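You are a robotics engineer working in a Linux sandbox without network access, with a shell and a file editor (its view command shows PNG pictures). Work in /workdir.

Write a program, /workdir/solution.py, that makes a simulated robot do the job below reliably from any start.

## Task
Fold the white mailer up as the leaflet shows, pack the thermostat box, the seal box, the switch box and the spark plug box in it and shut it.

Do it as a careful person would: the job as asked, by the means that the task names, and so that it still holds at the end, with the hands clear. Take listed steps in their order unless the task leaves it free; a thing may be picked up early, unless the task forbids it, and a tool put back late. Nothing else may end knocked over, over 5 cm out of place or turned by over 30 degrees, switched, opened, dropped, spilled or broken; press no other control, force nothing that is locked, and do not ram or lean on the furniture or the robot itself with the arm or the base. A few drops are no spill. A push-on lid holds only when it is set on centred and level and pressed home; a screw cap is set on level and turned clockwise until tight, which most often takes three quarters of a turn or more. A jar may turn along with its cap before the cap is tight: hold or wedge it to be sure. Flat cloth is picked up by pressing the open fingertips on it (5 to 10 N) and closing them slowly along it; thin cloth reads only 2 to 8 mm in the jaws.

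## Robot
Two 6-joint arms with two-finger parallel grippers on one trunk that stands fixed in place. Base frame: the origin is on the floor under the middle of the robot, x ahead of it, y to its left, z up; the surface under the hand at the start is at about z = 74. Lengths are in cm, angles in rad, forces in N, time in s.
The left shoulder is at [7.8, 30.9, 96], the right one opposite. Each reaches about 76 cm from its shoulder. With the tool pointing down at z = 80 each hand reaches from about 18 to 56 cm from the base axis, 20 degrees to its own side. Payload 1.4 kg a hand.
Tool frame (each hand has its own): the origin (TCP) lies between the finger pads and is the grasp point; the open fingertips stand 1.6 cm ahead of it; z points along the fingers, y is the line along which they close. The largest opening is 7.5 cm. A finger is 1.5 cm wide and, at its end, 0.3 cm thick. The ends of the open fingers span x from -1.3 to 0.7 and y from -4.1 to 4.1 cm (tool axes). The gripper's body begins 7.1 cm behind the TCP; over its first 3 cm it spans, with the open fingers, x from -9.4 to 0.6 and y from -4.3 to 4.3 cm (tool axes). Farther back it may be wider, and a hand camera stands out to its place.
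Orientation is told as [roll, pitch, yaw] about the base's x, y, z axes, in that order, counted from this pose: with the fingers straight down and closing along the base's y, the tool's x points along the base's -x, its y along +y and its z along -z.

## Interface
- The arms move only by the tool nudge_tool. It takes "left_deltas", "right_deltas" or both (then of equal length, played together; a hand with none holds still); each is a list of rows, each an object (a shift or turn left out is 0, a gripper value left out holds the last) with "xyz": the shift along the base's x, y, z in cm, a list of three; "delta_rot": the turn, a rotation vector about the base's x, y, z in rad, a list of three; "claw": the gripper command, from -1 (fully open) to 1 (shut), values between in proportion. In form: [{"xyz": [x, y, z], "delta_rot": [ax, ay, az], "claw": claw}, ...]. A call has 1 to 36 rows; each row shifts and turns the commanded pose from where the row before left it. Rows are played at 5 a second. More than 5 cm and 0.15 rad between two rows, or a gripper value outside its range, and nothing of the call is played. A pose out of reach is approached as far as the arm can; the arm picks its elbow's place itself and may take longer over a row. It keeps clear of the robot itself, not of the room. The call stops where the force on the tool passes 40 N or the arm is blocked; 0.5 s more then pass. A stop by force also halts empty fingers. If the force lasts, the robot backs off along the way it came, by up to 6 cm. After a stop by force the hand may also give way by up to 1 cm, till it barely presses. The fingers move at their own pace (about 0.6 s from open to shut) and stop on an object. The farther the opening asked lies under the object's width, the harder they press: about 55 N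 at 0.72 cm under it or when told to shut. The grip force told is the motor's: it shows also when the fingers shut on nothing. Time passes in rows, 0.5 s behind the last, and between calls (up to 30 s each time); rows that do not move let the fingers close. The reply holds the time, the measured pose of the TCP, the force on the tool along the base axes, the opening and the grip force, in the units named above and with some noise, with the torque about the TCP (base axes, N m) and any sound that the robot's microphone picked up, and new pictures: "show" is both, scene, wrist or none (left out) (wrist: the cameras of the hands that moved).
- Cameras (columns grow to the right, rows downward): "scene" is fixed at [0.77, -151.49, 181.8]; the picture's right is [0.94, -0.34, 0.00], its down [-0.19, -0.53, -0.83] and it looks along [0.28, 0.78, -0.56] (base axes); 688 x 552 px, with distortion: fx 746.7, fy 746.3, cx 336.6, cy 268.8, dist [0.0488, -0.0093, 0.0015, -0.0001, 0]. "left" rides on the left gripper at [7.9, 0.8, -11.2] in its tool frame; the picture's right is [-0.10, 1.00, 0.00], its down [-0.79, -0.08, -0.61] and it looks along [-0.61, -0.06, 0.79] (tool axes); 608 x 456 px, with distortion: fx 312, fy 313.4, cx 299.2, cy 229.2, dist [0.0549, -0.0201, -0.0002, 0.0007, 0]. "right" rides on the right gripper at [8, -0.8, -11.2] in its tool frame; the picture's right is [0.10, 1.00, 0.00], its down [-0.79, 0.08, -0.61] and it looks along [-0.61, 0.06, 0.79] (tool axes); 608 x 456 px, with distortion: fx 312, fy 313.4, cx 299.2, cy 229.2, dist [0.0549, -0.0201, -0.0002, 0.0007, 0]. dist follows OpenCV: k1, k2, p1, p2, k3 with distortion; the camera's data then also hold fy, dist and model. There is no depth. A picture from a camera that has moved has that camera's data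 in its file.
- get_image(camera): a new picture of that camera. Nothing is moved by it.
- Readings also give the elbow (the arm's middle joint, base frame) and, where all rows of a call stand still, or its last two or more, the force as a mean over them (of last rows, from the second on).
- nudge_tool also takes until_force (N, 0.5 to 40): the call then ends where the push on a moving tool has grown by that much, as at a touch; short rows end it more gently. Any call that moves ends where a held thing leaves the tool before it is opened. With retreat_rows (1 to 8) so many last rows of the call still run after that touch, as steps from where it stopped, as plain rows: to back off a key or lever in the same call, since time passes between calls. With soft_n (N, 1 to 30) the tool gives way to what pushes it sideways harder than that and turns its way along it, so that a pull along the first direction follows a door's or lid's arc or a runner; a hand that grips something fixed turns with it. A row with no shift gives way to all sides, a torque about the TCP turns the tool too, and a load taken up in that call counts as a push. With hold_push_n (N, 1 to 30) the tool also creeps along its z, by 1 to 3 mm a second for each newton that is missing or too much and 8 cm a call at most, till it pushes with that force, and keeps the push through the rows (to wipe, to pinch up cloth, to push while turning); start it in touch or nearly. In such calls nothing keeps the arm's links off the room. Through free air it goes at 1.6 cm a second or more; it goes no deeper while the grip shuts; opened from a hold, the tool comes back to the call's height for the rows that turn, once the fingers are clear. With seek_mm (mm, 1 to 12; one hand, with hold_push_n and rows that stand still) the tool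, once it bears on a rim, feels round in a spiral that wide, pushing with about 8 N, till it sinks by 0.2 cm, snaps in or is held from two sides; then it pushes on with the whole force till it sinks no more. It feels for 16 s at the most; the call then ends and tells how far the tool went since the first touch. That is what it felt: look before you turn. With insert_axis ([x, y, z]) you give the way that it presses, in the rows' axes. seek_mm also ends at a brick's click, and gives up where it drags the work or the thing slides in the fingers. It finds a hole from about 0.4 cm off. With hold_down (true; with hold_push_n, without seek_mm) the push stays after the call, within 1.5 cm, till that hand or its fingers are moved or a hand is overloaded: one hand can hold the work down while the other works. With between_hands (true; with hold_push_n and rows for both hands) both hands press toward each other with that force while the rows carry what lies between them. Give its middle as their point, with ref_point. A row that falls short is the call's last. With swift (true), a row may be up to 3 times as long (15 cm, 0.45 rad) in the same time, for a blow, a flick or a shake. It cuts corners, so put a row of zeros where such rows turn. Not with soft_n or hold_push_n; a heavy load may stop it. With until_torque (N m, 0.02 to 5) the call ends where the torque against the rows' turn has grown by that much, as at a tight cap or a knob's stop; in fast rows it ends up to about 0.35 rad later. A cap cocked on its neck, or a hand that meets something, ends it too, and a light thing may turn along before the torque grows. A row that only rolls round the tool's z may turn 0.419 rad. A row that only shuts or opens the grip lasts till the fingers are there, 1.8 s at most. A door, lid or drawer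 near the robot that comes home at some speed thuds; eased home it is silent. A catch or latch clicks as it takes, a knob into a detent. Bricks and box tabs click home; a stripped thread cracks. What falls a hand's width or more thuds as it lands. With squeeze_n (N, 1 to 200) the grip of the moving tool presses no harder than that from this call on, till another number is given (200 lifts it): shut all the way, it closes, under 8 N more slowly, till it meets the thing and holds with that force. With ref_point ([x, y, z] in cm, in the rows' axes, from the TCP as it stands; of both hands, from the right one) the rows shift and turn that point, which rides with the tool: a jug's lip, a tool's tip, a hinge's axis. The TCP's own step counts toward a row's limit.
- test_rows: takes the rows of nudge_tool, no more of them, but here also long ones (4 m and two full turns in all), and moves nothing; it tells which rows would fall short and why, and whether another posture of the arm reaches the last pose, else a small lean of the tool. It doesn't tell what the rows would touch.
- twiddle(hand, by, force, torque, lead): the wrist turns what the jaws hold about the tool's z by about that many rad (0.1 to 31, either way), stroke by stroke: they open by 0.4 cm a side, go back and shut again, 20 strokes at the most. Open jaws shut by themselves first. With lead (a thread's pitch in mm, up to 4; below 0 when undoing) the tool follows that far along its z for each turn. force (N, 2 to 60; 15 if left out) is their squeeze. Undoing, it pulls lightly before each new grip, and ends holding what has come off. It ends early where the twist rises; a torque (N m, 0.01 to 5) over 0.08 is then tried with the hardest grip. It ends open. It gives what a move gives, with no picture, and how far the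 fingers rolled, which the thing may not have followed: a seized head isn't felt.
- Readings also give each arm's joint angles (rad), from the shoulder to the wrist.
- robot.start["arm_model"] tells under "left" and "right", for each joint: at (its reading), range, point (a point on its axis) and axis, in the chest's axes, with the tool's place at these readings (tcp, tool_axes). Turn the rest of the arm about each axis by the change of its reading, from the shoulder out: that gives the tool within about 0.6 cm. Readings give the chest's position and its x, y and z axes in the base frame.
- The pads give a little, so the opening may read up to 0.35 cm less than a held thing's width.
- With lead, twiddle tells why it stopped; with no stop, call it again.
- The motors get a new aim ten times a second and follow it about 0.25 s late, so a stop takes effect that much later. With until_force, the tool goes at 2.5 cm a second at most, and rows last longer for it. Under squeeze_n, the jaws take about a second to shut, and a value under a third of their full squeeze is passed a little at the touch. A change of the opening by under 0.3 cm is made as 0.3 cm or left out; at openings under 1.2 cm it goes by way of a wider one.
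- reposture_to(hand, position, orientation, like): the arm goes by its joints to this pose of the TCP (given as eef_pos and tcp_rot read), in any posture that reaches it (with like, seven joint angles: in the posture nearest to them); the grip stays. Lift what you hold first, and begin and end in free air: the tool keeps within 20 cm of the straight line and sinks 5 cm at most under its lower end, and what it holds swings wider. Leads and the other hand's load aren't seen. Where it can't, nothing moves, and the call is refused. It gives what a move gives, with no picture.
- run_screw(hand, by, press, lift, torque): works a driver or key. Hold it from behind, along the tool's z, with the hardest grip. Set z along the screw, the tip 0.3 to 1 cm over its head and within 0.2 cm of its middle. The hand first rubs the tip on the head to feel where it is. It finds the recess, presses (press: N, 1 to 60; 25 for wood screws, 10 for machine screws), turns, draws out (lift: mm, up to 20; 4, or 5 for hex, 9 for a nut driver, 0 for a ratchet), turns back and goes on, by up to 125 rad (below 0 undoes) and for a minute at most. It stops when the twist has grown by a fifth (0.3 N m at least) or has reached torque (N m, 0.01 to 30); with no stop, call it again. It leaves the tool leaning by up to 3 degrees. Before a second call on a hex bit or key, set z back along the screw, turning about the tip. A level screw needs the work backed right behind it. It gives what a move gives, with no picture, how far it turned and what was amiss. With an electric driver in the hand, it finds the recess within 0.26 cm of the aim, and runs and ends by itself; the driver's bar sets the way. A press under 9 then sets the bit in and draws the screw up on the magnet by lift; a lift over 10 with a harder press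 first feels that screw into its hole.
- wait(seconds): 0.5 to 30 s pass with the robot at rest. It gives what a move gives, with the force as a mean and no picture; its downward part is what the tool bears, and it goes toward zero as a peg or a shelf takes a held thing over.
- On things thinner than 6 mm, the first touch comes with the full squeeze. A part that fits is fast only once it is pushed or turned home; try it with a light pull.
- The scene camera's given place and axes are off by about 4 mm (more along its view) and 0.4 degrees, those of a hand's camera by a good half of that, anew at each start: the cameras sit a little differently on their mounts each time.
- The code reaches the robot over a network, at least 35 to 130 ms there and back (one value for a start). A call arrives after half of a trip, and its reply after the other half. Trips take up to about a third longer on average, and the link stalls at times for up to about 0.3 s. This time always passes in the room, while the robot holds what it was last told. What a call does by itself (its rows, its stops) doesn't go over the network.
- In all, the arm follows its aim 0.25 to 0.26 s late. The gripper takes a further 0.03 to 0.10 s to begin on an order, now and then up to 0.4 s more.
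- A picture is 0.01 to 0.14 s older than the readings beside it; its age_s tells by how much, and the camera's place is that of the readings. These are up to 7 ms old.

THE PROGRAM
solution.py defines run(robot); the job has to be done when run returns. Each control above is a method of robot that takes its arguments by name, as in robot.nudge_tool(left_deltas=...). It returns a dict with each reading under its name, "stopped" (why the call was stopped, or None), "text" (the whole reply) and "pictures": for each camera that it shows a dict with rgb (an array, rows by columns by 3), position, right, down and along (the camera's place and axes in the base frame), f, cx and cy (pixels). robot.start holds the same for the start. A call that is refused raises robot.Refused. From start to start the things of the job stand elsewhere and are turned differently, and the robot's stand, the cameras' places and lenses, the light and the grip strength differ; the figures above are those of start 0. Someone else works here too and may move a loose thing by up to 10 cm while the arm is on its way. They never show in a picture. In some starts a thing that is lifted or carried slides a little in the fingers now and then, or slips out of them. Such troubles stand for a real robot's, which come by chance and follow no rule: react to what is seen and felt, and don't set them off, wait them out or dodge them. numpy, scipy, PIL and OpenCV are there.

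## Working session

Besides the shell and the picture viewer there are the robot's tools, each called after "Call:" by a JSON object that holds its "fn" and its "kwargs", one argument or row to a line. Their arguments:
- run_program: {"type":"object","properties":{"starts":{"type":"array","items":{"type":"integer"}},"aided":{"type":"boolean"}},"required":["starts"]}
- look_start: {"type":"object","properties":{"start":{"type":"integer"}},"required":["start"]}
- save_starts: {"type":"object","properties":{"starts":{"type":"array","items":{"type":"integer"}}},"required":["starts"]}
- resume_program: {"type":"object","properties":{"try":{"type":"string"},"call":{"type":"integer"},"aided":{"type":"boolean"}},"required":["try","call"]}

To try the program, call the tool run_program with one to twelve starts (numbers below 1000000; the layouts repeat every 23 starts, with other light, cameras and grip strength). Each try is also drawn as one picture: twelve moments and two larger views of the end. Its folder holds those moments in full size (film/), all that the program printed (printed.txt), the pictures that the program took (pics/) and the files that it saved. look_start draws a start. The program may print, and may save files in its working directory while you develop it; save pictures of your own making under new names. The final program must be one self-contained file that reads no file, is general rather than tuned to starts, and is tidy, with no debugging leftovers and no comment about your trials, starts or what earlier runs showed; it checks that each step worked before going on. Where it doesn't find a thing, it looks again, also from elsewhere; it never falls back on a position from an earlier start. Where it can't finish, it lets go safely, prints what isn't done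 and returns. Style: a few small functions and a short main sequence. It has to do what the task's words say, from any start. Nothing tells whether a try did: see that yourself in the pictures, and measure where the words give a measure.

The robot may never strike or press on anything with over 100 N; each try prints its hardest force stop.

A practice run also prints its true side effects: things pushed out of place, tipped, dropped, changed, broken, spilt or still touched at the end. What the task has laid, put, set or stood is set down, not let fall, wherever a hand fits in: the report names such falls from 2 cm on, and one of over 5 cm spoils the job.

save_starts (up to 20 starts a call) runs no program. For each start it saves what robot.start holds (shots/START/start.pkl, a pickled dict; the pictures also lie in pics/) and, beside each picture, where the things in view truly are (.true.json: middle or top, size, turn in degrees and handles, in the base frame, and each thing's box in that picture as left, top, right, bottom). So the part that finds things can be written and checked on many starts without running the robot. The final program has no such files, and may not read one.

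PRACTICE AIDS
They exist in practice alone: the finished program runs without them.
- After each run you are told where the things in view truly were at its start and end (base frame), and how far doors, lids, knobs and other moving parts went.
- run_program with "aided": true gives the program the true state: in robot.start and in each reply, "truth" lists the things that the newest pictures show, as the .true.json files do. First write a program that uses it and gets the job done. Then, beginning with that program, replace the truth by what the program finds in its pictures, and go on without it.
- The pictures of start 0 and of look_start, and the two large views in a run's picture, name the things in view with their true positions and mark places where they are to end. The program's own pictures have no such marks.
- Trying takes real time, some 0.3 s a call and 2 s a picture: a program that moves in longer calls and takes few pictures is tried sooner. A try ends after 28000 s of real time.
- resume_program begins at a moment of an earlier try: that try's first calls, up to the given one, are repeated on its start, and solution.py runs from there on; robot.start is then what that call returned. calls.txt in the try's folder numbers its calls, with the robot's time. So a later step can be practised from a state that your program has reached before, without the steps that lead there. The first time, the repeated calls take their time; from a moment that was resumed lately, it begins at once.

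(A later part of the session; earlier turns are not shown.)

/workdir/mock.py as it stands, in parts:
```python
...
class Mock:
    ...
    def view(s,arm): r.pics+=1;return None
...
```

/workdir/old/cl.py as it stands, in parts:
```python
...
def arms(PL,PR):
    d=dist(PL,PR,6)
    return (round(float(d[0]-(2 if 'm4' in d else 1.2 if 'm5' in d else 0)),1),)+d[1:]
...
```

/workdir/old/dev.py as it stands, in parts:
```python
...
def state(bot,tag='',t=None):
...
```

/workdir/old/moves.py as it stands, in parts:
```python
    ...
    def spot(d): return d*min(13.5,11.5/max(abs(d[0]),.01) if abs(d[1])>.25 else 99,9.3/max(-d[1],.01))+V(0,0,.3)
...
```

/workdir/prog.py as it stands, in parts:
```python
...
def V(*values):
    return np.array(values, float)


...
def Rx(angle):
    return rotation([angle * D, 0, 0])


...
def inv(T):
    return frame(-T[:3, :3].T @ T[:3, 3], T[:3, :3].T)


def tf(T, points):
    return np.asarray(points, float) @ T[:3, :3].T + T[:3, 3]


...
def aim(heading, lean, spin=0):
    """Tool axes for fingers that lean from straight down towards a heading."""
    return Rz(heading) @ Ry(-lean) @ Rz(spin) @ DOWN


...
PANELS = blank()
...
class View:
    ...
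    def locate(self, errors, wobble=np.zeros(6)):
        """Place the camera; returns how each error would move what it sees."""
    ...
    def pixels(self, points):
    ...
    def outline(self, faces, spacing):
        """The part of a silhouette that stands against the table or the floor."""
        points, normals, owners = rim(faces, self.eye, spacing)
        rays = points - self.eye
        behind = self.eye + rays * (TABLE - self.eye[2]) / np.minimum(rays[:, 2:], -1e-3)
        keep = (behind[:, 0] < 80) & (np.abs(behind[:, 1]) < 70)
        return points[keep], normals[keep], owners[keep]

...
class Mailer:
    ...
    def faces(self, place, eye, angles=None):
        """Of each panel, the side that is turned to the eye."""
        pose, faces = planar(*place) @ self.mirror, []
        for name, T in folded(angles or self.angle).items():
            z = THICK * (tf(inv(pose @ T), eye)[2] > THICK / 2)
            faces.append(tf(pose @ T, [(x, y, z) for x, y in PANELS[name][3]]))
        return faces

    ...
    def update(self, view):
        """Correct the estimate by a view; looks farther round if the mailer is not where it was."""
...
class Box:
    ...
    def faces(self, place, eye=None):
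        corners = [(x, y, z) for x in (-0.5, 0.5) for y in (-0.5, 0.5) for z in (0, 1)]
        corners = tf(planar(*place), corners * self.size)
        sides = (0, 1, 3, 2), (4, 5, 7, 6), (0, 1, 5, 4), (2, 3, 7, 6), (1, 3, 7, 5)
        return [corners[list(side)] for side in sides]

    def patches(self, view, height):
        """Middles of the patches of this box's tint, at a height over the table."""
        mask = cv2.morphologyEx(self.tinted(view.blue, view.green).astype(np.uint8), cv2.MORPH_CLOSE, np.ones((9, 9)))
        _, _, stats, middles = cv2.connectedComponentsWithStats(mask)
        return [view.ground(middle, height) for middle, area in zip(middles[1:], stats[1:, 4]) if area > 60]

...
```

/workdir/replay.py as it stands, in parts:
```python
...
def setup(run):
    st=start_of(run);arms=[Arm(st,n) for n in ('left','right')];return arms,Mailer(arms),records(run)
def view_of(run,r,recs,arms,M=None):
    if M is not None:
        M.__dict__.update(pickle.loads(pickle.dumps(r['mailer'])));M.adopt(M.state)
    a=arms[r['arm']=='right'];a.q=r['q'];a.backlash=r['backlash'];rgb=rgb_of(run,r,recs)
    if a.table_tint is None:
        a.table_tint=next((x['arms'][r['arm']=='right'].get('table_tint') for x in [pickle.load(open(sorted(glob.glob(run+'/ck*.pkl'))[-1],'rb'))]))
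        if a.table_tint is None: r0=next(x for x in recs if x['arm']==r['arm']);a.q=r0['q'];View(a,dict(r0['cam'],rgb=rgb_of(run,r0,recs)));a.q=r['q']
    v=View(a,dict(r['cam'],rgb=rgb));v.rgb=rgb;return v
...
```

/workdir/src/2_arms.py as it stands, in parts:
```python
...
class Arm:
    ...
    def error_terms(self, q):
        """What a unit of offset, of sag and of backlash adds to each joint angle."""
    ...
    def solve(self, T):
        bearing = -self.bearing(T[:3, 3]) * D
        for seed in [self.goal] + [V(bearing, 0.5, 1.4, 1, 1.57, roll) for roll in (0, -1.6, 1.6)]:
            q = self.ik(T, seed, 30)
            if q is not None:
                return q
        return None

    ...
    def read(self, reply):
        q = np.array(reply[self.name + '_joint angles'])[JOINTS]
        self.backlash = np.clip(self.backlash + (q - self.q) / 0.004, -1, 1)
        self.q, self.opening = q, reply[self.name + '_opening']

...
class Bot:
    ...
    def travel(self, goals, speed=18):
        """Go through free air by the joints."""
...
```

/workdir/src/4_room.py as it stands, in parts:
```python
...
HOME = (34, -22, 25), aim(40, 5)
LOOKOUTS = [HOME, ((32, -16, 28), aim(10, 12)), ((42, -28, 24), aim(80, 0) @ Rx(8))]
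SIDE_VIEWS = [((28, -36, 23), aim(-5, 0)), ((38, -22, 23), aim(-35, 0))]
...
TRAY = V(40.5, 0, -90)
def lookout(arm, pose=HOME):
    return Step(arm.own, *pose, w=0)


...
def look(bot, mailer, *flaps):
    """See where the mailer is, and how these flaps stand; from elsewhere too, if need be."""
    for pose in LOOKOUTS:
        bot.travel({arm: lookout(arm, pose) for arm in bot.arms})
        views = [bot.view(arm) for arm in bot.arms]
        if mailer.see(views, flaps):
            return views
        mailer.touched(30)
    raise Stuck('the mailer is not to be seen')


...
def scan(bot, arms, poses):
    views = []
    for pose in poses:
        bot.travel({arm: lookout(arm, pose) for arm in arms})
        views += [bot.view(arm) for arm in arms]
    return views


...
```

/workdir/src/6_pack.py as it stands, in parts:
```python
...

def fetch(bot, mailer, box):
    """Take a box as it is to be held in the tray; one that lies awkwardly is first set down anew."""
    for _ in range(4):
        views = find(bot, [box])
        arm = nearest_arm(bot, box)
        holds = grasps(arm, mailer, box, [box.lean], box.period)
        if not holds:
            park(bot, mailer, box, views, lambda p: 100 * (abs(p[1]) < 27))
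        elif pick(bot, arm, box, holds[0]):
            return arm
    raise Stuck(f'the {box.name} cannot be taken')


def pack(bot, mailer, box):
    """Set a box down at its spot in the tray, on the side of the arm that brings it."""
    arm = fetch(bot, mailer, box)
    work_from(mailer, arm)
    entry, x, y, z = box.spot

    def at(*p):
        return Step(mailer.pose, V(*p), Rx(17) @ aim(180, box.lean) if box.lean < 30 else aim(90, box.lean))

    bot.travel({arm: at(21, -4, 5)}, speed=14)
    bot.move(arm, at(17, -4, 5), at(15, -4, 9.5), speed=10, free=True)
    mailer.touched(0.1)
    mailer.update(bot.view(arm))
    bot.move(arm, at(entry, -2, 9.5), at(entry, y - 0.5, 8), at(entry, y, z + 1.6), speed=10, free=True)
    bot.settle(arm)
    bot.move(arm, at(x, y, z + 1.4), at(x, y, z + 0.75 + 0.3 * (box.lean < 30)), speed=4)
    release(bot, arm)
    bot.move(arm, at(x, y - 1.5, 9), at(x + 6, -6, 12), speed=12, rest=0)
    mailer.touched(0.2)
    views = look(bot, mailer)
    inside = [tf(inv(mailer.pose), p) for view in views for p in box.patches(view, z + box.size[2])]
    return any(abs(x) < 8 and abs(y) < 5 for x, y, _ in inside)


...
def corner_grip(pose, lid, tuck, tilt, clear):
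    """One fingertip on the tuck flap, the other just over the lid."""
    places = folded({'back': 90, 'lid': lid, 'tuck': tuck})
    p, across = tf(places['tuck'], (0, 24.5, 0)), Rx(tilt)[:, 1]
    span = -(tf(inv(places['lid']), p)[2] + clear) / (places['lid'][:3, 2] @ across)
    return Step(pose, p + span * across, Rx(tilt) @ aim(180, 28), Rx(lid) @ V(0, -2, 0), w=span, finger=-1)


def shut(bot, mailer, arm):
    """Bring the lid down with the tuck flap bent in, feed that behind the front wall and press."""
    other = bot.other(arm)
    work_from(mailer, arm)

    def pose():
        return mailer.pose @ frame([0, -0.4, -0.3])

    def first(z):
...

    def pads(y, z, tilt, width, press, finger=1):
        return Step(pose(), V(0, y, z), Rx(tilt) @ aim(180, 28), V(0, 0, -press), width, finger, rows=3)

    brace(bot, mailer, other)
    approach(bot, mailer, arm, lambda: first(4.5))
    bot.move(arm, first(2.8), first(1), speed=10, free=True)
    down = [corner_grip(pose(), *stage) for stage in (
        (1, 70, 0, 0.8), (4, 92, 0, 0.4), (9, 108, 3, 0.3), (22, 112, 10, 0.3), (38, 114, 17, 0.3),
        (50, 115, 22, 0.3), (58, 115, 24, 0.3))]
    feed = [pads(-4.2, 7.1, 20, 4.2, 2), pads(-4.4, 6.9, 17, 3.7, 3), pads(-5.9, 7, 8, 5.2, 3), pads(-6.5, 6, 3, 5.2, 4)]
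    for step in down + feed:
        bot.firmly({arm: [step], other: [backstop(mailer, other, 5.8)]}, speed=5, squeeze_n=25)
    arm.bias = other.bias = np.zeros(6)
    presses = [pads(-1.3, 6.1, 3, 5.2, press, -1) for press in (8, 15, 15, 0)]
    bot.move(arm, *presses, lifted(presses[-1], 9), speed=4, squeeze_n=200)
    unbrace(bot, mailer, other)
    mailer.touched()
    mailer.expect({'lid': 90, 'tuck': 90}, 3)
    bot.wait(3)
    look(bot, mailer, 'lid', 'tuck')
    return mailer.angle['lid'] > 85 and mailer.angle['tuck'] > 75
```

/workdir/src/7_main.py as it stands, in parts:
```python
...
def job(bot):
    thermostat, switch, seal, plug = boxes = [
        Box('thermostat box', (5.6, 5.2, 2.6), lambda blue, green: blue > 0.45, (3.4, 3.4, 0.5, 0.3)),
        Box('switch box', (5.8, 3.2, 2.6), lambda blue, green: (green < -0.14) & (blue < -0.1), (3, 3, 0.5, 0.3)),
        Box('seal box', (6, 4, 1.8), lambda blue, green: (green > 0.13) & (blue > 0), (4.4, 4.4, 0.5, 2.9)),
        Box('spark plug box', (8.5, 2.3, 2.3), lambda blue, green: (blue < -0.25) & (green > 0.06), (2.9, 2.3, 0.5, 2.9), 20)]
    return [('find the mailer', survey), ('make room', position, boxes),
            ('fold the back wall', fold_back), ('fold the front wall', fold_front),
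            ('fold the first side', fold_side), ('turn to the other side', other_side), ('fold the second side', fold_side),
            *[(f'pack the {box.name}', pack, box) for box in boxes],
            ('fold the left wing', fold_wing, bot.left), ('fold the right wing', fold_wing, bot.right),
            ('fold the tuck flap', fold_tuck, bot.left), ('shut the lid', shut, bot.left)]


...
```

```bash
cd /workdir && cat dev.py | cut -c1-260; cat mock.py | head -60 | cut -c1-220
```

```text
# ======== development wrapper
import sys, pickle, base64, zlib, time as _time, traceback
np.set_printoptions(precision=2, suppress=True, linewidth=200)
RESUME = None
STOP = ''
DEV = {}
SHORT = {'front wall':'F','back wall':'B','lid':'Lid','tuck flap':'T','front ear':'fe','back ear':'be','outer wall':'o','wall top':'t','inner wall':'i','lid wing':'w'}
MINE = {'front':'F','back':'B','lid':'Lid','tuck':'T','front ear':'fe','back ear':'be','outer':'o','top':'t','inner':'i','wing':'w'}
def log(*a):
    with open('log.txt', 'a') as f: print(*a, file=f)
def where():
    f = sys._getframe(); o = []
    while f:
        if f.f_code.co_filename == where.__code__.co_filename and f.f_lineno < log.__code__.co_firstlineno and f.f_code.co_name not in ('send','move','both','play','run','attempt','firmly','view','see','<listcomp>','<lambda>','update'):
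            o.append('%s:%d' % (f.f_code.co_name, f.f_lineno))
        f = f.f_back
    return '>'.join(o[::-1])
class Counted:
    def __init__(s, robot):
        s.r = robot; s.n = 0; s.Refused = robot.Refused; s.start = robot.start; s.T = {}; s.shown = {}; s.clock = 0; s.note(robot.start)
    def note(s, r):
        t = r.get('truth') or []; s.fresh = set()
        for x in (t['things'] if isinstance(t, dict) else t):
            n = x['name']
            if 'now' in x and n.startswith('white'):
                n = n[13:]; pre = ''
                if n.startswith(('left', 'right')): pre = n[0].upper(); n = n.split(' ', 1)[1]
                s.T[pre + SHORT[n]] = x['now']; s.fresh.add(pre + SHORT[n])
            elif 'centre' in x and 'yaw' in x:
                k = 'M' if n == 'white mailer' else n.split()[0][:6]
                s.T[k] = V(*x['centre'][:2], x['yaw'], x['centre'][2] - 74, x['tilt']); s.fresh.add(k)
    def changes(s):
        o = []
        for k, v in s.T.items():
            old = s.shown.get(k)
            if np.ndim(v):
                if old is None or np.any(np.abs(v - old) > (.25, .25, 1.5, .25, 1.5)): o.append('%s(%.1f %.1f %.0f z%.1f t%.0f)' % (k, *v)); s.shown[k] = v
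            elif abs(v - (old or 0)) >= 3: o.append('%s=%.0f' % (k, v)); s.shown[k] = v
        return ' '.join(o)
    def __getattr__(s, k):
        def f(*a, **kw):
            s.n += 1; r = getattr(s.r, k)(*a, **kw); s.note(r); s.clock = r.get('clock', s.clock)
            extra = [t for t in r.get('text', '').split('\n') if t and k != 'get_image' and not t.startswith(('left_', 'right_', 'chest', 'clock', 'left joints', 'right joints'))]
            o = ''
            if 'bot' in DEV and k == 'nudge_tool':
                B = DEV['mailer'].pose
                for arm in DEV['bot'].arms:
                    if arm.name + '_deltas' in kw:
                        q = np.array(r[arm.name + '_joint angles'])[JOINTS]; p = tf(inv(B), arm.tip(q)[:3, 3]); g = tf(inv(B), arm.tip(arm.goal)[:3, 3])
                        o += ' %s(%.1f %.1f %.1f)e(%.1f %.1f %.1f)F(%.0f %.0f %.0f)o%.2f' % (arm.name[0].upper(), *p, *(p - g), *(B[:3, :3].T @ r[arm.name + '_ft_force']), r[arm.name + '_opening'])
            if k != 'get_image': log('%d t%.0f %s%s |' % (s.n, s.clock, where(), o), s.changes(), '>>' + str(extra) if extra else '')
            return r
        return f
_view = Bot.view
def view(self, arm):
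    picture = self.robot.get_image(camera=arm.name)['pictures'][arm.name]
    v = View(arm, picture); v.n = self.robot.n; M = DEV['mailer']
    with open('views.pkl', 'ab') as f:
        pickle.dump(dict(n=v.n, arm=arm.name, q=arm.q, backlash=arm.backlash, where=where(), T=dict(self.robot.T), fresh=self.robot.fresh, cam={k: x for k, x in picture.items() if k != 'rgb'},
                         mailer={k: x for k, x in M.__dict__.items() if k != 'arms'}), f)
    return v
Bot.view = view
def true_angle(M, name):
    T = DEV['bot'].robot.T
    if name[0] in '+-': return T.get('RL'[int((name[0] == '+') != (M.mirror[0, 0] > 0))] + MINE[name[1:]])
    return T.get(MINE[name])
_fit, _update, _find, _judge = Mailer.fit, Mailer.update, Box.find, Mailer.judge
def fit(self, *a):
    r = _fit(self, *a); DEV.setdefault('shares', []).append('%.2f' % r[0]); return r
def update(self, v):
    t0 = _time.process_time(); DEV['shares'] = []; ok = _update(self, v); T = DEV['bot'].robot.T
    e = self.place - T['M'][:3] if 'M' in T else self.place.copy(); e[2] = wrap(e[2])
    bad = ' '.join('%s %.0f/%.0f' % (n, self.angle[n], true_angle(self, n)) for n in FLAPS if true_angle(self, n) is not None and abs(self.angle[n] - true_angle(self, n)) > 4)
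    log('%d   see %s %s %s %s err(%.2f %.2f %.1f) sd %.2f cpu %.1f' % (v.n, v.arm.name[0], where(), '/'.join(DEV['shares']), 'ok' if ok else 'NO', *e, np.sqrt(self.cov[48, 48] + self.cov[49, 49]), _time.process_time() - t0), bad)
    return ok
def find_box(self, views):
    t0 = _time.process_time(); ok = _find(self, views); t = DEV['bot'].robot.T.get(self.name.split()[0][:6])
    e = self.place - t[:3] if t is not None else self.place.copy(); e[2] = (e[2] + self.period / 2) % self.period - self.period / 2
    log('%d   box %s %s %s err(%.2f %.2f %.0f) cpu %.1f' % (views[-1].n, self.name[:6], where(), 'ok' if ok else 'NO', *e, _time.process_time() - t0))
    return ok
def judge(self, views, flap):
    a = self.angle[flap]; r = _judge(self, views, flap)
    if r: log('  JUDGE', flap, round(a), '->', self.angle[flap], 'true', true_angle(self, flap))
    return r
Mailer.fit, Mailer.update, Box.find, Mailer.judge = fit, update, find_box, judge
_stuck = Stuck.__init__
def stuck(self, *a): log('STUCK', where(), *a); _stuck(self, *a)
Stuck.__init__ = stuck
_run, _job, _attempt, _Bot, _Mailer = run, job, attempt, Bot.__init__, Mailer.__init__
class Done(Exception): pass
def bot_init(self, robot): _Bot(self, robot); DEV['bot'] = self
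def mailer_init(self, arms): _Mailer(self, arms); DEV['mailer'] = self
Bot.__init__, Mailer.__init__ = bot_init, mailer_init
def job(bot):
    steps = _job(bot); DEV['steps'] = list(steps); DEV['boxes'] = steps[1][2]; ck = DEV.get('ck')
    if ck:
        for arm, d in zip(bot.arms, ck['arms']): arm.__dict__.update(d)
        DEV['mailer'].__dict__.update(ck['mailer']); bot.reply = ck['reply']; bot.robot.T.update(ck['T'])
        for box, p in zip(DEV['boxes'], ck['boxes']): box.place = p
        steps = steps[[s[0] for s in steps].index(ck['name']):]
    return steps
def attempt(bot, mailer, step, *arguments):
    k, name = next((k, s[0]) for k, s in enumerate(DEV['steps']) if s[1] is step and all(a is b for a, b in zip(s[2:], arguments)) and not DEV.get(k))
    DEV[k] = True
    slim = lambda r: {k: v for k, v in r.items() if k not in ('truth', 'text', 'pictures')}
    start = dict(slim(bot.robot.start), text='', pictures={n: {k: v for k, v in p.items() if k != 'rgb'} for n, p in bot.robot.start['pictures'].items()})
    pickle.dump(dict(name=name, n=bot.robot.n, start=start, reply=slim(bot.reply), arms=[a.__dict__ for a in bot.arms], T=bot.robot.T,
                     mailer={k: v for k, v in mailer.__dict__.items() if k != 'arms'}, boxes=[b.place for b in DEV['boxes']]), open('ck%02d.pkl' % k, 'wb'))
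    if STOP and STOP in name: raise Done()
    log('## %d %s (call %d)' % (k, name, bot.robot.n))
    def noted(*a):
        r = step(*a)
        if r is not None and not r: log('NOT OK', name)
        return r
    _attempt(bot, mailer, noted, *arguments)
def run(robot):
    robot = Counted(robot)
    if RESUME:
        ck = DEV['ck'] = pickle.loads(zlib.decompress(base64.b64decode(RESUME))); robot.start = ck['start']; robot.n = ck['n']
    try:
        _run(robot); log('END')
    except Done: log('STOPPED')
    except Exception: log('CRASH', traceback.format_exc()); print(traceback.format_exc())
import sys,pickle,json,glob,os
import prog
from shape import *
np.set_printoptions(precision=1,suppress=True,linewidth=200)
def truth(n):
    T={}
    for f in sorted(glob.glob(f'shots/{n}/pics/*.true.json')):
        for t in json.load(open(f))['things']:
            if 'now' not in t and 'centre' in t: T[t['name']]=t
    return T
def block(c,size,yaw): return tf(frame(c,Rz(yaw)),box((-.5,.5),(-.5,.5),(-.5,.5))*size)
class Mock:
    class Refused(Exception): pass
    def __init__(s,start,every=3):
        s.start=pickle.load(open(f'shots/{start}/start.pkl','rb'));s.arms={n:Arm(s.start,n) for n in ('left','right')}
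        for a in s.arms.values(): a.qc=a.at.copy()
        s.t=0;s.n=0;s.every=every;s.T=truth(start);s.low=[];s.pics=0;s.last=None
        s.others={k:block(t['centre'],t['size'],t['yaw']) for k,t in s.T.items() if not k.endswith((' box','mailer')) and 'size' in t}
    def reply(s):
        r=dict(stopped=None,text='heard: click',clock=s.t,pictures={});w=[x[0] for x in s.stack()]
        for n,a in s.arms.items():
            q=np.zeros(7);q[JOINTS]=a.q;r[n+'_joint angles']=list(q);o=a.opening
            if o<.1:
                if 'pick' in w: o=s.local('pick','width')
                if {'take_front','take_tuck'}&set(w): o=.25
                if 'take_wall' in w: o=.9
            if 'peel' in w: o=max(o,5.5)
            if o!=a.opening and s.moved==n and 'pick' in w: a.floor=o
            if 'release' in w and s.moved==n: a.floor=0
            if getattr(a,'floor',0): o=a.opening=max(a.opening,a.floor)
            r[n+'_opening']=o
        return r
    def to(s,a,T):
        a.command=T;a.errors=np.zeros((4,6));q=a.ik(T@frame(TIP),a.qc)
        if q is None: s.say('unreachable',a.name,T[:3,3])
        else: a.qc=q
        if a.ideal: a.q=a.ideal.pop(0)
    def say(s,*a):
        o=' '.join(map(str,('  ',[f'{n}:{l}' for n,l in s.stack()][::-1])+a)).replace("'",'')
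        print(o)
    def check(s,worst):
        P={n:arm_pieces(a,a.qc,a.opening) for n,a in s.arms.items()}
        d=dist(P['left'],P['right'],3)
        if d[1]:
            m=d[0]-(2 if 'm4' in d else 1.2 if 'm5' in d else 0)
            if m<worst.get('arms',(.8,))[0]: worst['arms']=(round(float(m),1),)+d[1:]
        w=[x[0] for x in s.stack()];travel=s.local('travel','goals') is not None
        M=s.mailer;pl=folded(M.angle)
        panels={k:tf(M.pose@pl[k],[(x,y,z) for x,y in PANELS[k][3] for z in (0,.3)]) for k in PANELS}
        mine=s.local('pack','box') or s.local('park','box');boxes={b.name[:6]:block([*b.place[:2],74+b.size[2]/2],b.size,b.place[2]) for b in s.boxes if b is not mine and not getattr(b,'gone',0)}
        for n,a in s.arms.items():
            if n not in s.active: continue
            errors=s.bot.arms[n=='right'].errors;a.errors=errors
            q=a.q+(errors[:3]*a.error_terms(a.q)).sum(0)
            H=arm_pieces(a,q,a.opening)
            if s.bot.arms[n=='right'].taken_at and getattr(a,'floor',0) and mine: H['load']=tf(a.tip(a.q)@frame(R=s.held.T),box((-.5,.5),(-.5,.5),(0,1))*mine.size-[0,0,.8])
            if s.local('pick','R') is not None: s.held=s.local('pick','R')
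            if not {'position','survey','pack'}&set(w):
                for v in H.values():
                    if v[:,2].min()<77.4: s.low.append((w[-1],v[v[:,2]<77.4][:,:2]))
```

```bash
cd /workdir && cat replay.py | cut -c1-200; python3 replay.py 056_start14 689,690
```

```text
import sys,pickle,glob,cv2,json,os
import numpy as np
from prog import *
np.set_printoptions(precision=2,suppress=True,linewidth=200)
def records(run):
    out=[]
    with open(run+'/views.pkl','rb') as f:
        while True:
            try: out.append(pickle.load(f))
            except EOFError: return out
def start_of(run): return pickle.load(open(sorted(glob.glob(run+'/ck*.pkl'))[0],'rb'))['start']
def rgb_of(run,r,recs):
    files=sorted(f for f in glob.glob(run+'/pics/*.png') if not f.endswith('scene.png') and not os.path.basename(f).startswith('000'))
    files=files[-len(recs):]
    return cv2.imread(files[[x['n'] for x in recs].index(r['n'])])[:,:,::-1].copy()
def setup(run):
    st=start_of(run);arms=[Arm(st,n) for n in ('left','right')];return arms,Mailer(arms),records(run)
def view_of(run,r,recs,arms,M=None):
    if M is not None:
        M.__dict__.update(pickle.loads(pickle.dumps(r['mailer'])));M.adopt(M.state)
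    a=arms[r['arm']=='right'];a.q=r['q'];a.backlash=r['backlash'];rgb=rgb_of(run,r,recs)
    if a.table_tint is None:
        a.table_tint=next((x['arms'][r['arm']=='right'].get('table_tint') for x in [pickle.load(open(sorted(glob.glob(run+'/ck*.pkl'))[-1],'rb'))]))
        if a.table_tint is None: r0=next(x for x in recs if x['arm']==r['arm']);a.q=r0['q'];View(a,dict(r0['cam'],rgb=rgb_of(run,r0,recs)));a.q=r['q']
    v=View(a,dict(r['cam'],rgb=rgb));v.rgb=rgb;return v
def draw(v,M,boxes=()):
    im=v.rgb[:,:,::-1].copy();v.locate(v.arm.errors)
    for f in M.faces(M.place,v.eye)+[f for b in boxes for f in b.faces(b.place)]:
        P=np.vstack([np.linspace(a,b,6) for a,b in zip(f,np.roll(f,-1,0))])
        cv2.polylines(im,[np.int32(v.pixels(P)*8)],True,(0,0,255),1,cv2.LINE_AA,3)
    return im
if __name__=='__main__':
    run=glob.glob('runs/'+sys.argv[1]+'*')[0];arms,M,recs=setup(run);ims=[]
    for n in map(int,sys.argv[2].split(',')):
        r=next(x for x in recs if x['n']==n);v=view_of(run,r,recs,arms,M);ok=M.update(v);im=draw(v,M)
        cv2.putText(im,'%d %s'%(n,ok),(5,20),0,.7,(0,255,255),2);ims.append(im)
        if 'CARD' in os.environ: ims.append(cv2.cvtColor(np.uint8(np.nan_to_num(np.clip(getattr(v,os.environ['CARD']),0,1)*255,nan=90)),cv2.COLOR_GRAY2BGR))
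    k=2 if len(ims)<=4 else 3
    ims+=[ims[0]*0]*(-len(ims)%k);cv2.imwrite('/tmp/a.png',np.vstack([np.hstack(ims[i:i+k]) for i in range(0,len(ims),k)]))
```

View /tmp/a.png

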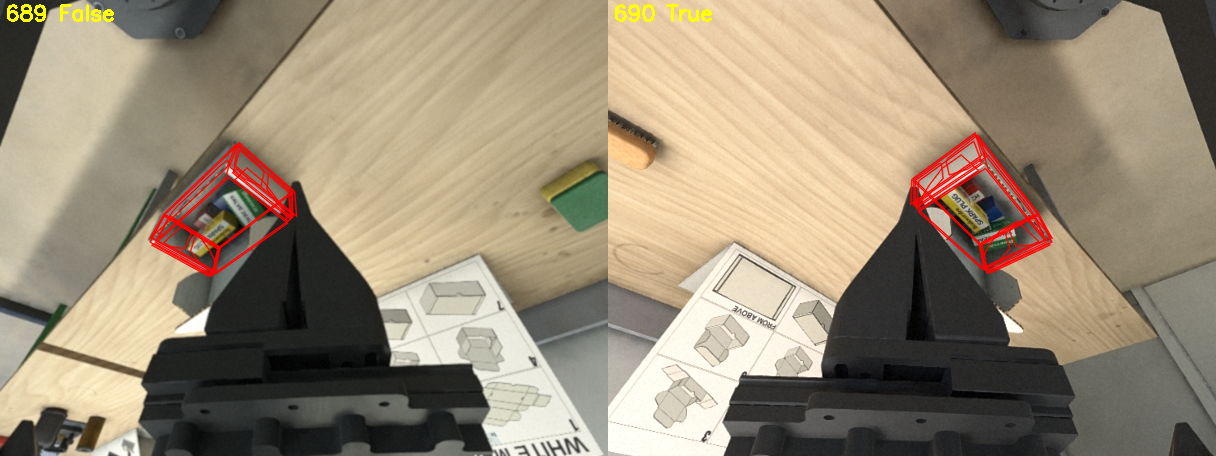

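```bash
cd /workdir && cat > lk.py <<'E'
from replay import *
run='runs/056_start14';arms,M,recs=setup(run);r=next(x for x in recs if x['n']==690);v=view_of(run,r,recs,arms,M)
hidden=np.isnan(v.blue);hidden[:170]=False;a=arms[1]
M.state[M.PLACE]=TRAY;M.angle.update(lid=0,tuck=60);names=list(PANELS)
out=[]
for x in (28,31,34,37):
 for y in (-16,-20,-24):
  for z in (22,25,28,31):
   for h in (0,10,20,30,40):
    for lean in (0,5,12):
     q=a.solve(lookout(a,((x,y,z),aim(h,lean))).T)
     if q is None: continue
     v.q=q;v.terms=a.error_terms(q);v.locate(a.errors)
     P,N,O=v.outline(M.faces(M.place,v.eye),.4);px=np.rint(v.pixels(P)).astype(int)
     ok=(px[:,0]>15)&(px[:,0]<593)&(px[:,1]>15)&(px[:,1]<441);ok[ok]&=~hidden[px[ok,1],px[ok,0]]
     b=v.eye+(P-v.eye)*(74-v.eye[2])/(P-v.eye)[:,2:]
     ok&=(b[:,0]<66)
     up=np.isin(O,[names.index(n) for n in('lid','tuck','+wing','-wing')])
     out.append(((ok&up).sum(),(ok&~up).sum(),x,y,z,h,lean,v.eye.round()))
for o in sorted(out,key=lambda o:-o[0]-.5*o[1])[:25]: print(o)
print([o for o in out if o[2:7] in((34,-20,25,40,5),(34,-20,25,20,5),(34,-24,25,20,5),(31,-16,28,10,12))])
E
python3 lk.py | sed 's/np.int64//g'
```

```text
((160), (244), 37, -16, 22, 10, 12, array([ 27., -19., 107.]))
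((153), (244), 34, -16, 22, 0, 5, array([ 25., -17., 108.]))
((152), (243), 31, -20, 25, 10, 12, array([ 21., -23., 110.]))
((151), (244), 31, -20, 28, 10, 12, array([ 21., -23., 113.]))
((151), (243), 31, -16, 28, 0, 12, array([ 21., -17., 113.]))
((155), (231), 28, -20, 28, 0, 5, array([ 19., -21., 114.]))
((149), (243), 28, -20, 31, 10, 12, array([ 18., -22., 116.]))
((146), (244), 31, -24, 28, 20, 12, array([ 22., -28., 113.]))
((142), (244), 31, -16, 28, 10, 12, array([ 21., -19., 113.]))
((141), (246), 34, -16, 25, 10, 12, array([ 24., -19., 110.]))
((141), (246), 37, -24, 22, 30, 12, array([ 29., -30., 107.]))
((151), (223), 28, -24, 28, 10, 12, array([ 18., -27., 113.]))
((149), (222), 31, -20, 25, 0, 5, array([ 22., -21., 111.]))
((137), (244), 34, -20, 25, 10, 12, array([ 24., -23., 110.]))
((136), (245), 28, -16, 28, 0, 12, array([ 18., -17., 113.]))
((143), (229), 34, -24, 25, 20, 12, array([ 25., -28., 110.]))
((136), (240), 37, -20, 22, 20, 12, array([ 28., -24., 107.]))
((134), (243), 34, -16, 25, 0, 12, array([ 24., -17., 110.]))
((140), (228), 31, -20, 25, 0, 0, array([ 23., -21., 112.]))
((139), (229), 31, -24, 25, 10, 12, array([ 21., -27., 110.]))
((132), (243), 31, -24, 28, 10, 12, array([ 21., -27., 113.]))
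((139), (228), 31, -24, 25, 10, 5, array([ 23., -26., 111.]))
((131), (244), 31, -24, 25, 20, 12, array([ 22., -28., 110.]))
((136), (233), 28, -24, 28, 0, 12, array([ 18., -25., 113.]))
((129), (246), 34, -20, 25, 20, 12, array([ 25., -24., 110.]))
[((142), (244), 31, -16, 28, 10, 12, array([ 21., -19., 113.])), ((77), (245), 34, -20, 25, 20, 5, array([ 26., -24., 111.])), ((15), (158), 34, -20, 25, 40, 5, array([ 28., -26., 111.])), ((102), (234), 34, -24, 25, 20, 5, array([ 26., -28., 111.]))]
```

```bash
cd /workdir && python3 - <<'E'
import re
def sub(f,a,b):
    s=open(f).read();assert s.count(a)==1,(f,a,s.count(a));open(f,'w').write(s.replace(a,b))
sub('src/4_room.py',"""LOOKOUTS = [HOME, ((32, -16, 28), aim(10, 12)), ((42, -28, 24), aim(80, 0) @ Rx(8))]""",
"""FRONT_VIEW = (32, -17, 27), aim(10, 12)
LOOKOUTS = [HOME, FRONT_VIEW, ((42, -28, 24), aim(80, 0) @ Rx(8))]""")
sub('src/4_room.py',"""    for pose in LOOKOUTS:
        bot.travel({arm: lookout(arm, pose) for arm in bot.arms})
        views = [bot.view(arm) for arm in bot.arms]
        if mailer.see""","""    for pose in [FRONT_VIEW if mailer.angle['back'] > 35 else HOME] + LOOKOUTS:
        views = scan(bot, bot.arms, [pose])
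        if mailer.see""")
sub('src/6_pack.py',"Rx(lid) @ V(0, -2, 0), w=span","Rx(lid) @ V(0, -2 * (lid > 5), 0), w=span")
sub('src/6_pack.py',"""        (1, 70, 0, 0.8), (4, 92, 0, 0.4), (9, 108, 3, 0.3), (22, 112, 10, 0.3), (38, 114, 17, 0.3),
        (50, 115, 22, 0.3), (58, 115, 24, 0.3))]""","""        (0, 75, 0, 1.2), (1, 95, 0, 1.1), (3, 110, 0, 0.8), (10, 111, 3, 0.3), (22, 112, 10, 0.3),
        (38, 114, 17, 0.3), (50, 115, 22, 0.3), (58, 115, 24, 0.3))]""")
sub('src/6_pack.py',"""    views = look(bot, mailer)
    inside = [tf(inv(mailer.pose), p) for view in views for p in box.patches(view, z + box.size[2])]
    return any(abs(x) < 8 and abs(y) < 5 for x, y, _ in inside)
""","""    return shows(look(bot, mailer), mailer, box)
""")
sub('src/6_pack.py',"""def fetch(""",'''def shows(views, mailer, box):
    """Whether a box is seen inside the tray."""
    points = [tf(inv(mailer.pose), p) for view in views for p in box.patches(view, box.spot[3] + box.size[2])]
    return any(abs(x) < 8 and abs(y) < 5 for x, y, _ in points)


def fetch(''')
sub('src/6_pack.py',"def shut(bot, mailer, arm):","def shut(bot, mailer, arm, boxes):")
sub('src/6_pack.py',"""    look(bot, mailer, 'lid', 'tuck')
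    return mailer.angle['lid'] > 85 and mailer.angle['tuck'] > 75""","""    views = look(bot, mailer, 'lid', 'tuck')
    return mailer.angle['lid'] > 85 and mailer.angle['tuck'] > 75 and not any(shows(views, mailer, box) for box in boxes)""")
sub('src/7_main.py',"shut, bot.left)","shut, bot.left, boxes)")
E
STOP='' CK=runs/055_start14/ck14.pkl ./build dev
```

```text
call 644
```

Call:
{"fn": "resume_program", "kwargs": {
  "try": "055_start14",
  "call": 644,
  "aided": true
}}

```text
start 14: the program ran to its end; ended at 1045 s after 27 calls; force stops 0; side effects: none; picture: runs/057_start14/film.png
truly, at the start (base frame, cm): white mailer middle [49.8, 8.1, 74.1], turned 179.0 degrees; thermostat box middle [64.9, 26.3, 75.3], turned -122.0 degrees; white mailer inside top [49.8, 7.7, 74.3], turned 179.0 degrees; seal box middle [46.7, 40.5, 74.9], turned 47.0 degrees; switch box middle [53.3, -39.1, 75.3], turned -143.0 degrees; spark plug box middle [57.4, -27.2, 75.1], turned -175.0 degrees; white mailer right inner wall middle [31.6, 8.6, 74.1], turned to -0.0 degrees (shut 90.0, open 0.0); white mailer right wall top middle [34.8, 8.5, 74.1], turned to -0.0 degrees (shut 90.0, open 0.0); white mailer right front ear middle [39.2, 16.3, 74.1], turned to -0.0 degrees (shut 90.0, open 0.0); white mailer right outer wall middle [38.0, 8.4, 74.1], turned to -0.0 degrees (shut 90.0, open 0.0); white mailer right back ear middle [38.8, 0.5, 74.1], turned to 0.0 degrees (shut 90.0, open 0.0); white mailer front wall middle [50.0, 16.1, 74.1], turned to 0.0 degrees (shut 90.0, open 0.0); white mailer right lid wing middle [39.6, -7.6, 74.1], turned to 0.0 degrees (shut 90.0, open 0.0); white mailer back wall middle [49.6, 0.0, 74.1], turned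 to -0.0 degrees (shut 90.0, open 0.0); white mailer lid middle [49.4, -7.8, 74.1], turned to -0.0 degrees (shut 90.0, open 0.0); white mailer left front ear middle [60.7, 15.8, 74.1], turned to -0.0 degrees (shut 90.0, open 0.0)
truly, at the end (base frame, cm): white mailer right wall top middle [39.7, -8.7, 80.0], turned to 79.7 degrees (shut 90.0, open 0.0); white mailer left wall top middle [40.3, 8.3, 80.0], turned to 82.8 degrees (shut 90.0, open 0.0); white mailer right front ear middle [36.7, -8.6, 76.9], turned to 89.5 degrees (shut 90.0, open 0.0); white mailer right lid wing middle [39.8, -8.0, 77.6], turned to 89.0 degrees (shut 90.0, open 0.0); white mailer right outer wall middle [39.7, -9.1, 77.1], turned to 89.6 degrees (shut 90.0, open 0.0); white mailer right inner wall middle [39.7, -8.4, 77.3], turned to 99.5 degrees (shut 90.0, open 0.0); white mailer left front ear middle [37.4, 8.4, 76.9], turned to 89.4 degrees (shut 90.0, open 0.0); white mailer left lid wing middle [40.4, 7.2, 77.6], turned to 96.9 degrees (shut 90.0, open 0.0); white mailer left outer wall middle [40.3, 8.6, 77.1], turned to 89.6 degrees (shut 90.0, open 0.0); white mailer left inner wall middle [40.3, 7.9, 77.2], turned to 96.4 degrees (shut 90.0, open 0.0); white mailer lid middle [40.0, -0.2, 79.7], turned to 91.4 degrees (shut 90.0, open 0.0); white mailer front wall middle [34.8, 0.0, 77.0], turned to 89.2 degrees (shut 90.0, open 0.0); white mailer tuck flap middle [35.1, -0.1, 76.9], turned to 88.2 degrees (shut 90.0, open 0.0); white mailer back wall middle [45.1, -0.4, 77.1], turned to 91.3 degrees (shut 90.0, open 0.0)
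truly, parts that move: white mailer right inner wall turns from 90 (shut) to 0 (open) degrees: -0 at the start, -0 to 99.5 on the way, 99.5 at the end; white mailer right wall top turns from 90 (shut) to 0 (open) degrees: -0 at the start, -0 to 79.7 on the way, 79.7 at the end; white mailer right front ear turns from 90 (shut) to 0 (open) degrees: -0 at the start, -0 to 89.5 on the way, 89.5 at the end; white mailer right outer wall turns from 90 (shut) to 0 (open) degrees: -0 at the start, -0 to 89.6 on the way, 89.6 at the end; white mailer right back ear turns from 90 (shut) to 0 (open) degrees: 0 at the start, 0 to 0 on the way, 0 at the end; white mailer front wall turns from 90 (shut) to 0 (open) degrees: 0 at the start, 0 to 89.5 on the way, 89.2 at the end; white mailer right lid wing turns from 90 (shut) to 0 (open) degrees: 0 at the start, 0 to 89 on the way, 89 at the end; white mailer back wall turns from 90 (shut) to 0 (open) degrees: -0 at the start, -0 to 91.3 on the way, 91.3 at the end
```

```bash
cd /workdir && W=170 ./L 057 14 | sed -E 's/ (thermo|seal|switch|spark)\([^)]*\)//g' | head -50
```

```text
## 14 shut the lid (call 644)
645 shut:1422>brace:1201>travel R(-16.4 7.2 5.9)e(-0.4 0.4 -0.1)F(1 -6 1)o0.00 | M(40.7 -0.3 -93 z0.1 t0) switch(41
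646 shut:1422>brace:1202 R(0.3 5.4 2.2)e(0.3 -0.5 -0.8)F(1 6 -1)o0.00 | M(40.3 -0.3 -93 z0.1 t0) switch(41.4 -3.4 1
647 shut:1423>approach>travel L(0.1 3.9 22.1)e(0.1 -0.1 -0.3)F(3 -6 -2)o4.20
648   see l shut:1423>approach 0.79 ok err(0.71 0.16 0.4) sd 0.19 lid 7/-3 tuck 46/52
649 shut:1424 L(0.1 4.1 19.6)e(0.1 -0.0 0.4)F(-3 6 2)o3.80
650 shut:1430 L(0.1 3.8 17.5)e(0.1 0.0 0.9)F(-1 7 2)o4.80 R(0.3 5.4 2.4)e(0.3 -0.4 -0.6)F(-0 -3 -1)o0.00 | T=71 
651 shut:1430 L(-0.0 3.4 16.3)e(-0.0 -0.0 0.9)F(-1 5 4)o4.80 R(0.1 5.5 2.8)e(0.1 -0.3 -0.2)F(-1 -4 0)o0.00 | T=89 
652 shut:1430 L(0.0 3.0 14.5)e(0.0 -0.1 0.2)F(-1 4 5)o4.51 R(-0.8 6.3 2.8)e(-0.8 0.5 -0.2)F(-1 0 -0)o0.00 | T=114 Lid=5 
653 shut:1430 L(-0.1 1.0 13.4)e(-0.1 -0.8 -0.4)F(-1 4 3)o3.87 R(-0.4 6.0 2.4)e(-0.4 0.2 -0.6)F(1 5 -2)o0.00 | Lid=11 
654 shut:1430 L(-0.2 0.1 12.9)e(-0.2 -0.1 0.0)F(0 3 3)o3.87 R(0.5 5.1 2.3)e(0.5 -0.7 -0.7)F(1 7 -3)o0.00 | T=120 Lid=17 
655 shut:1430 L(-0.3 -0.9 11.2)e(-0.3 0.4 0.2)F(0 2 4)o3.87 R(0.4 5.3 2.6)e(0.4 -0.5 -0.4)F(0 3 -2)o0.00 | T=127 Lid=29 
656 shut:1430 L(-0.2 -1.6 9.7)e(-0.2 0.4 0.3)F(-2 2 3)o4.22 R(0.0 5.4 2.9)e(0.0 -0.4 -0.1)F(1 3 -1)o0.00 | Lid=39 
657 shut:1430 L(-0.3 -1.8 8.2)e(-0.3 0.4 -0.1)F(0 -1 7)o4.58 R(-0.8 6.0 3.0)e(-0.8 0.2 0.0)F(-0 1 -2)o0.00 | Lid=50 
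658 shut:1430 L(-0.2 -1.9 7.8)e(-0.2 0.7 0.3)F(1 -2 3)o4.08 R(-0.6 6.0 3.0)e(-0.6 0.2 0.0)F(1 -0 -0)o0.00 | T=130 Lid=60 >>['stopped in row 4 (left hand): the held thing 
659 shut:1430 L(-0.2 -2.1 7.7)e(-0.1 0.7 0.2)F(2 -4 6)o4.08 R(-0.6 6.0 3.0)e(-0.5 0.2 0.1)F(0 6 -2)o0.00
660 shut:1430 L(-0.2 -2.1 7.8)e(-0.2 1.0 0.6)F(2 -3 4)o3.67 R(0.9 5.7 3.5)e(0.9 -0.1 0.5)F(-1 -0 0)o0.00 | T=137 >>['stopped in row 4 (left hand
661 shut:1430 L(-0.2 -2.1 7.6)e(-0.2 0.9 0.5)F(1 -3 6)o3.67 R(1.0 5.9 3.6)e(1.1 0.0 0.6)F(-0 -1 -2)o0.00
662 shut:1430 L(-0.0 -3.2 6.9)e(-0.0 0.5 -0.2)F(-0 -1 5)o5.23 R(0.7 6.0 3.6)e(0.7 0.2 0.6)F(-0 -0 -1)o0.00 | M(40.0 -0.2 -92 z0.1 t0) T=108 L
663 shut:1430 L(0.1 -3.9 5.7)e(0.1 0.4 -0.1)F(0 -1 6)o5.20 R(-0.8 6.7 3.3)e(-0.8 0.9 0.3)F(1 5 -1)o0.00 | Rw=89 T=88 Lid=91 
664 shut:1433 L(0.4 -4.3 14.5)e(0.4 0.0 -0.2)F(1 -0 -1)o5.17
665 shut:1434>unbrace:1206 R(-15.1 6.9 6.4)e(-0.1 0.1 -0.6)F(1 -0 -2)o0.00
666 shut:1437>wait
670   see l shut:1438>look:812 0.71 ok err(0.27 -0.69 0.3) sd 0.20 -outer 95/90
671   see r shut:1438>look:812 0.86 ok err(0.26 -0.22 0.2) sd 0.15 
END
```

```bash
cd /workdir && STOP='' ./build dev && git add -A src dev.py 2>/dev/null; mkdir -p bak && cp -r src bak/src_057
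```

```text
(no output)
```

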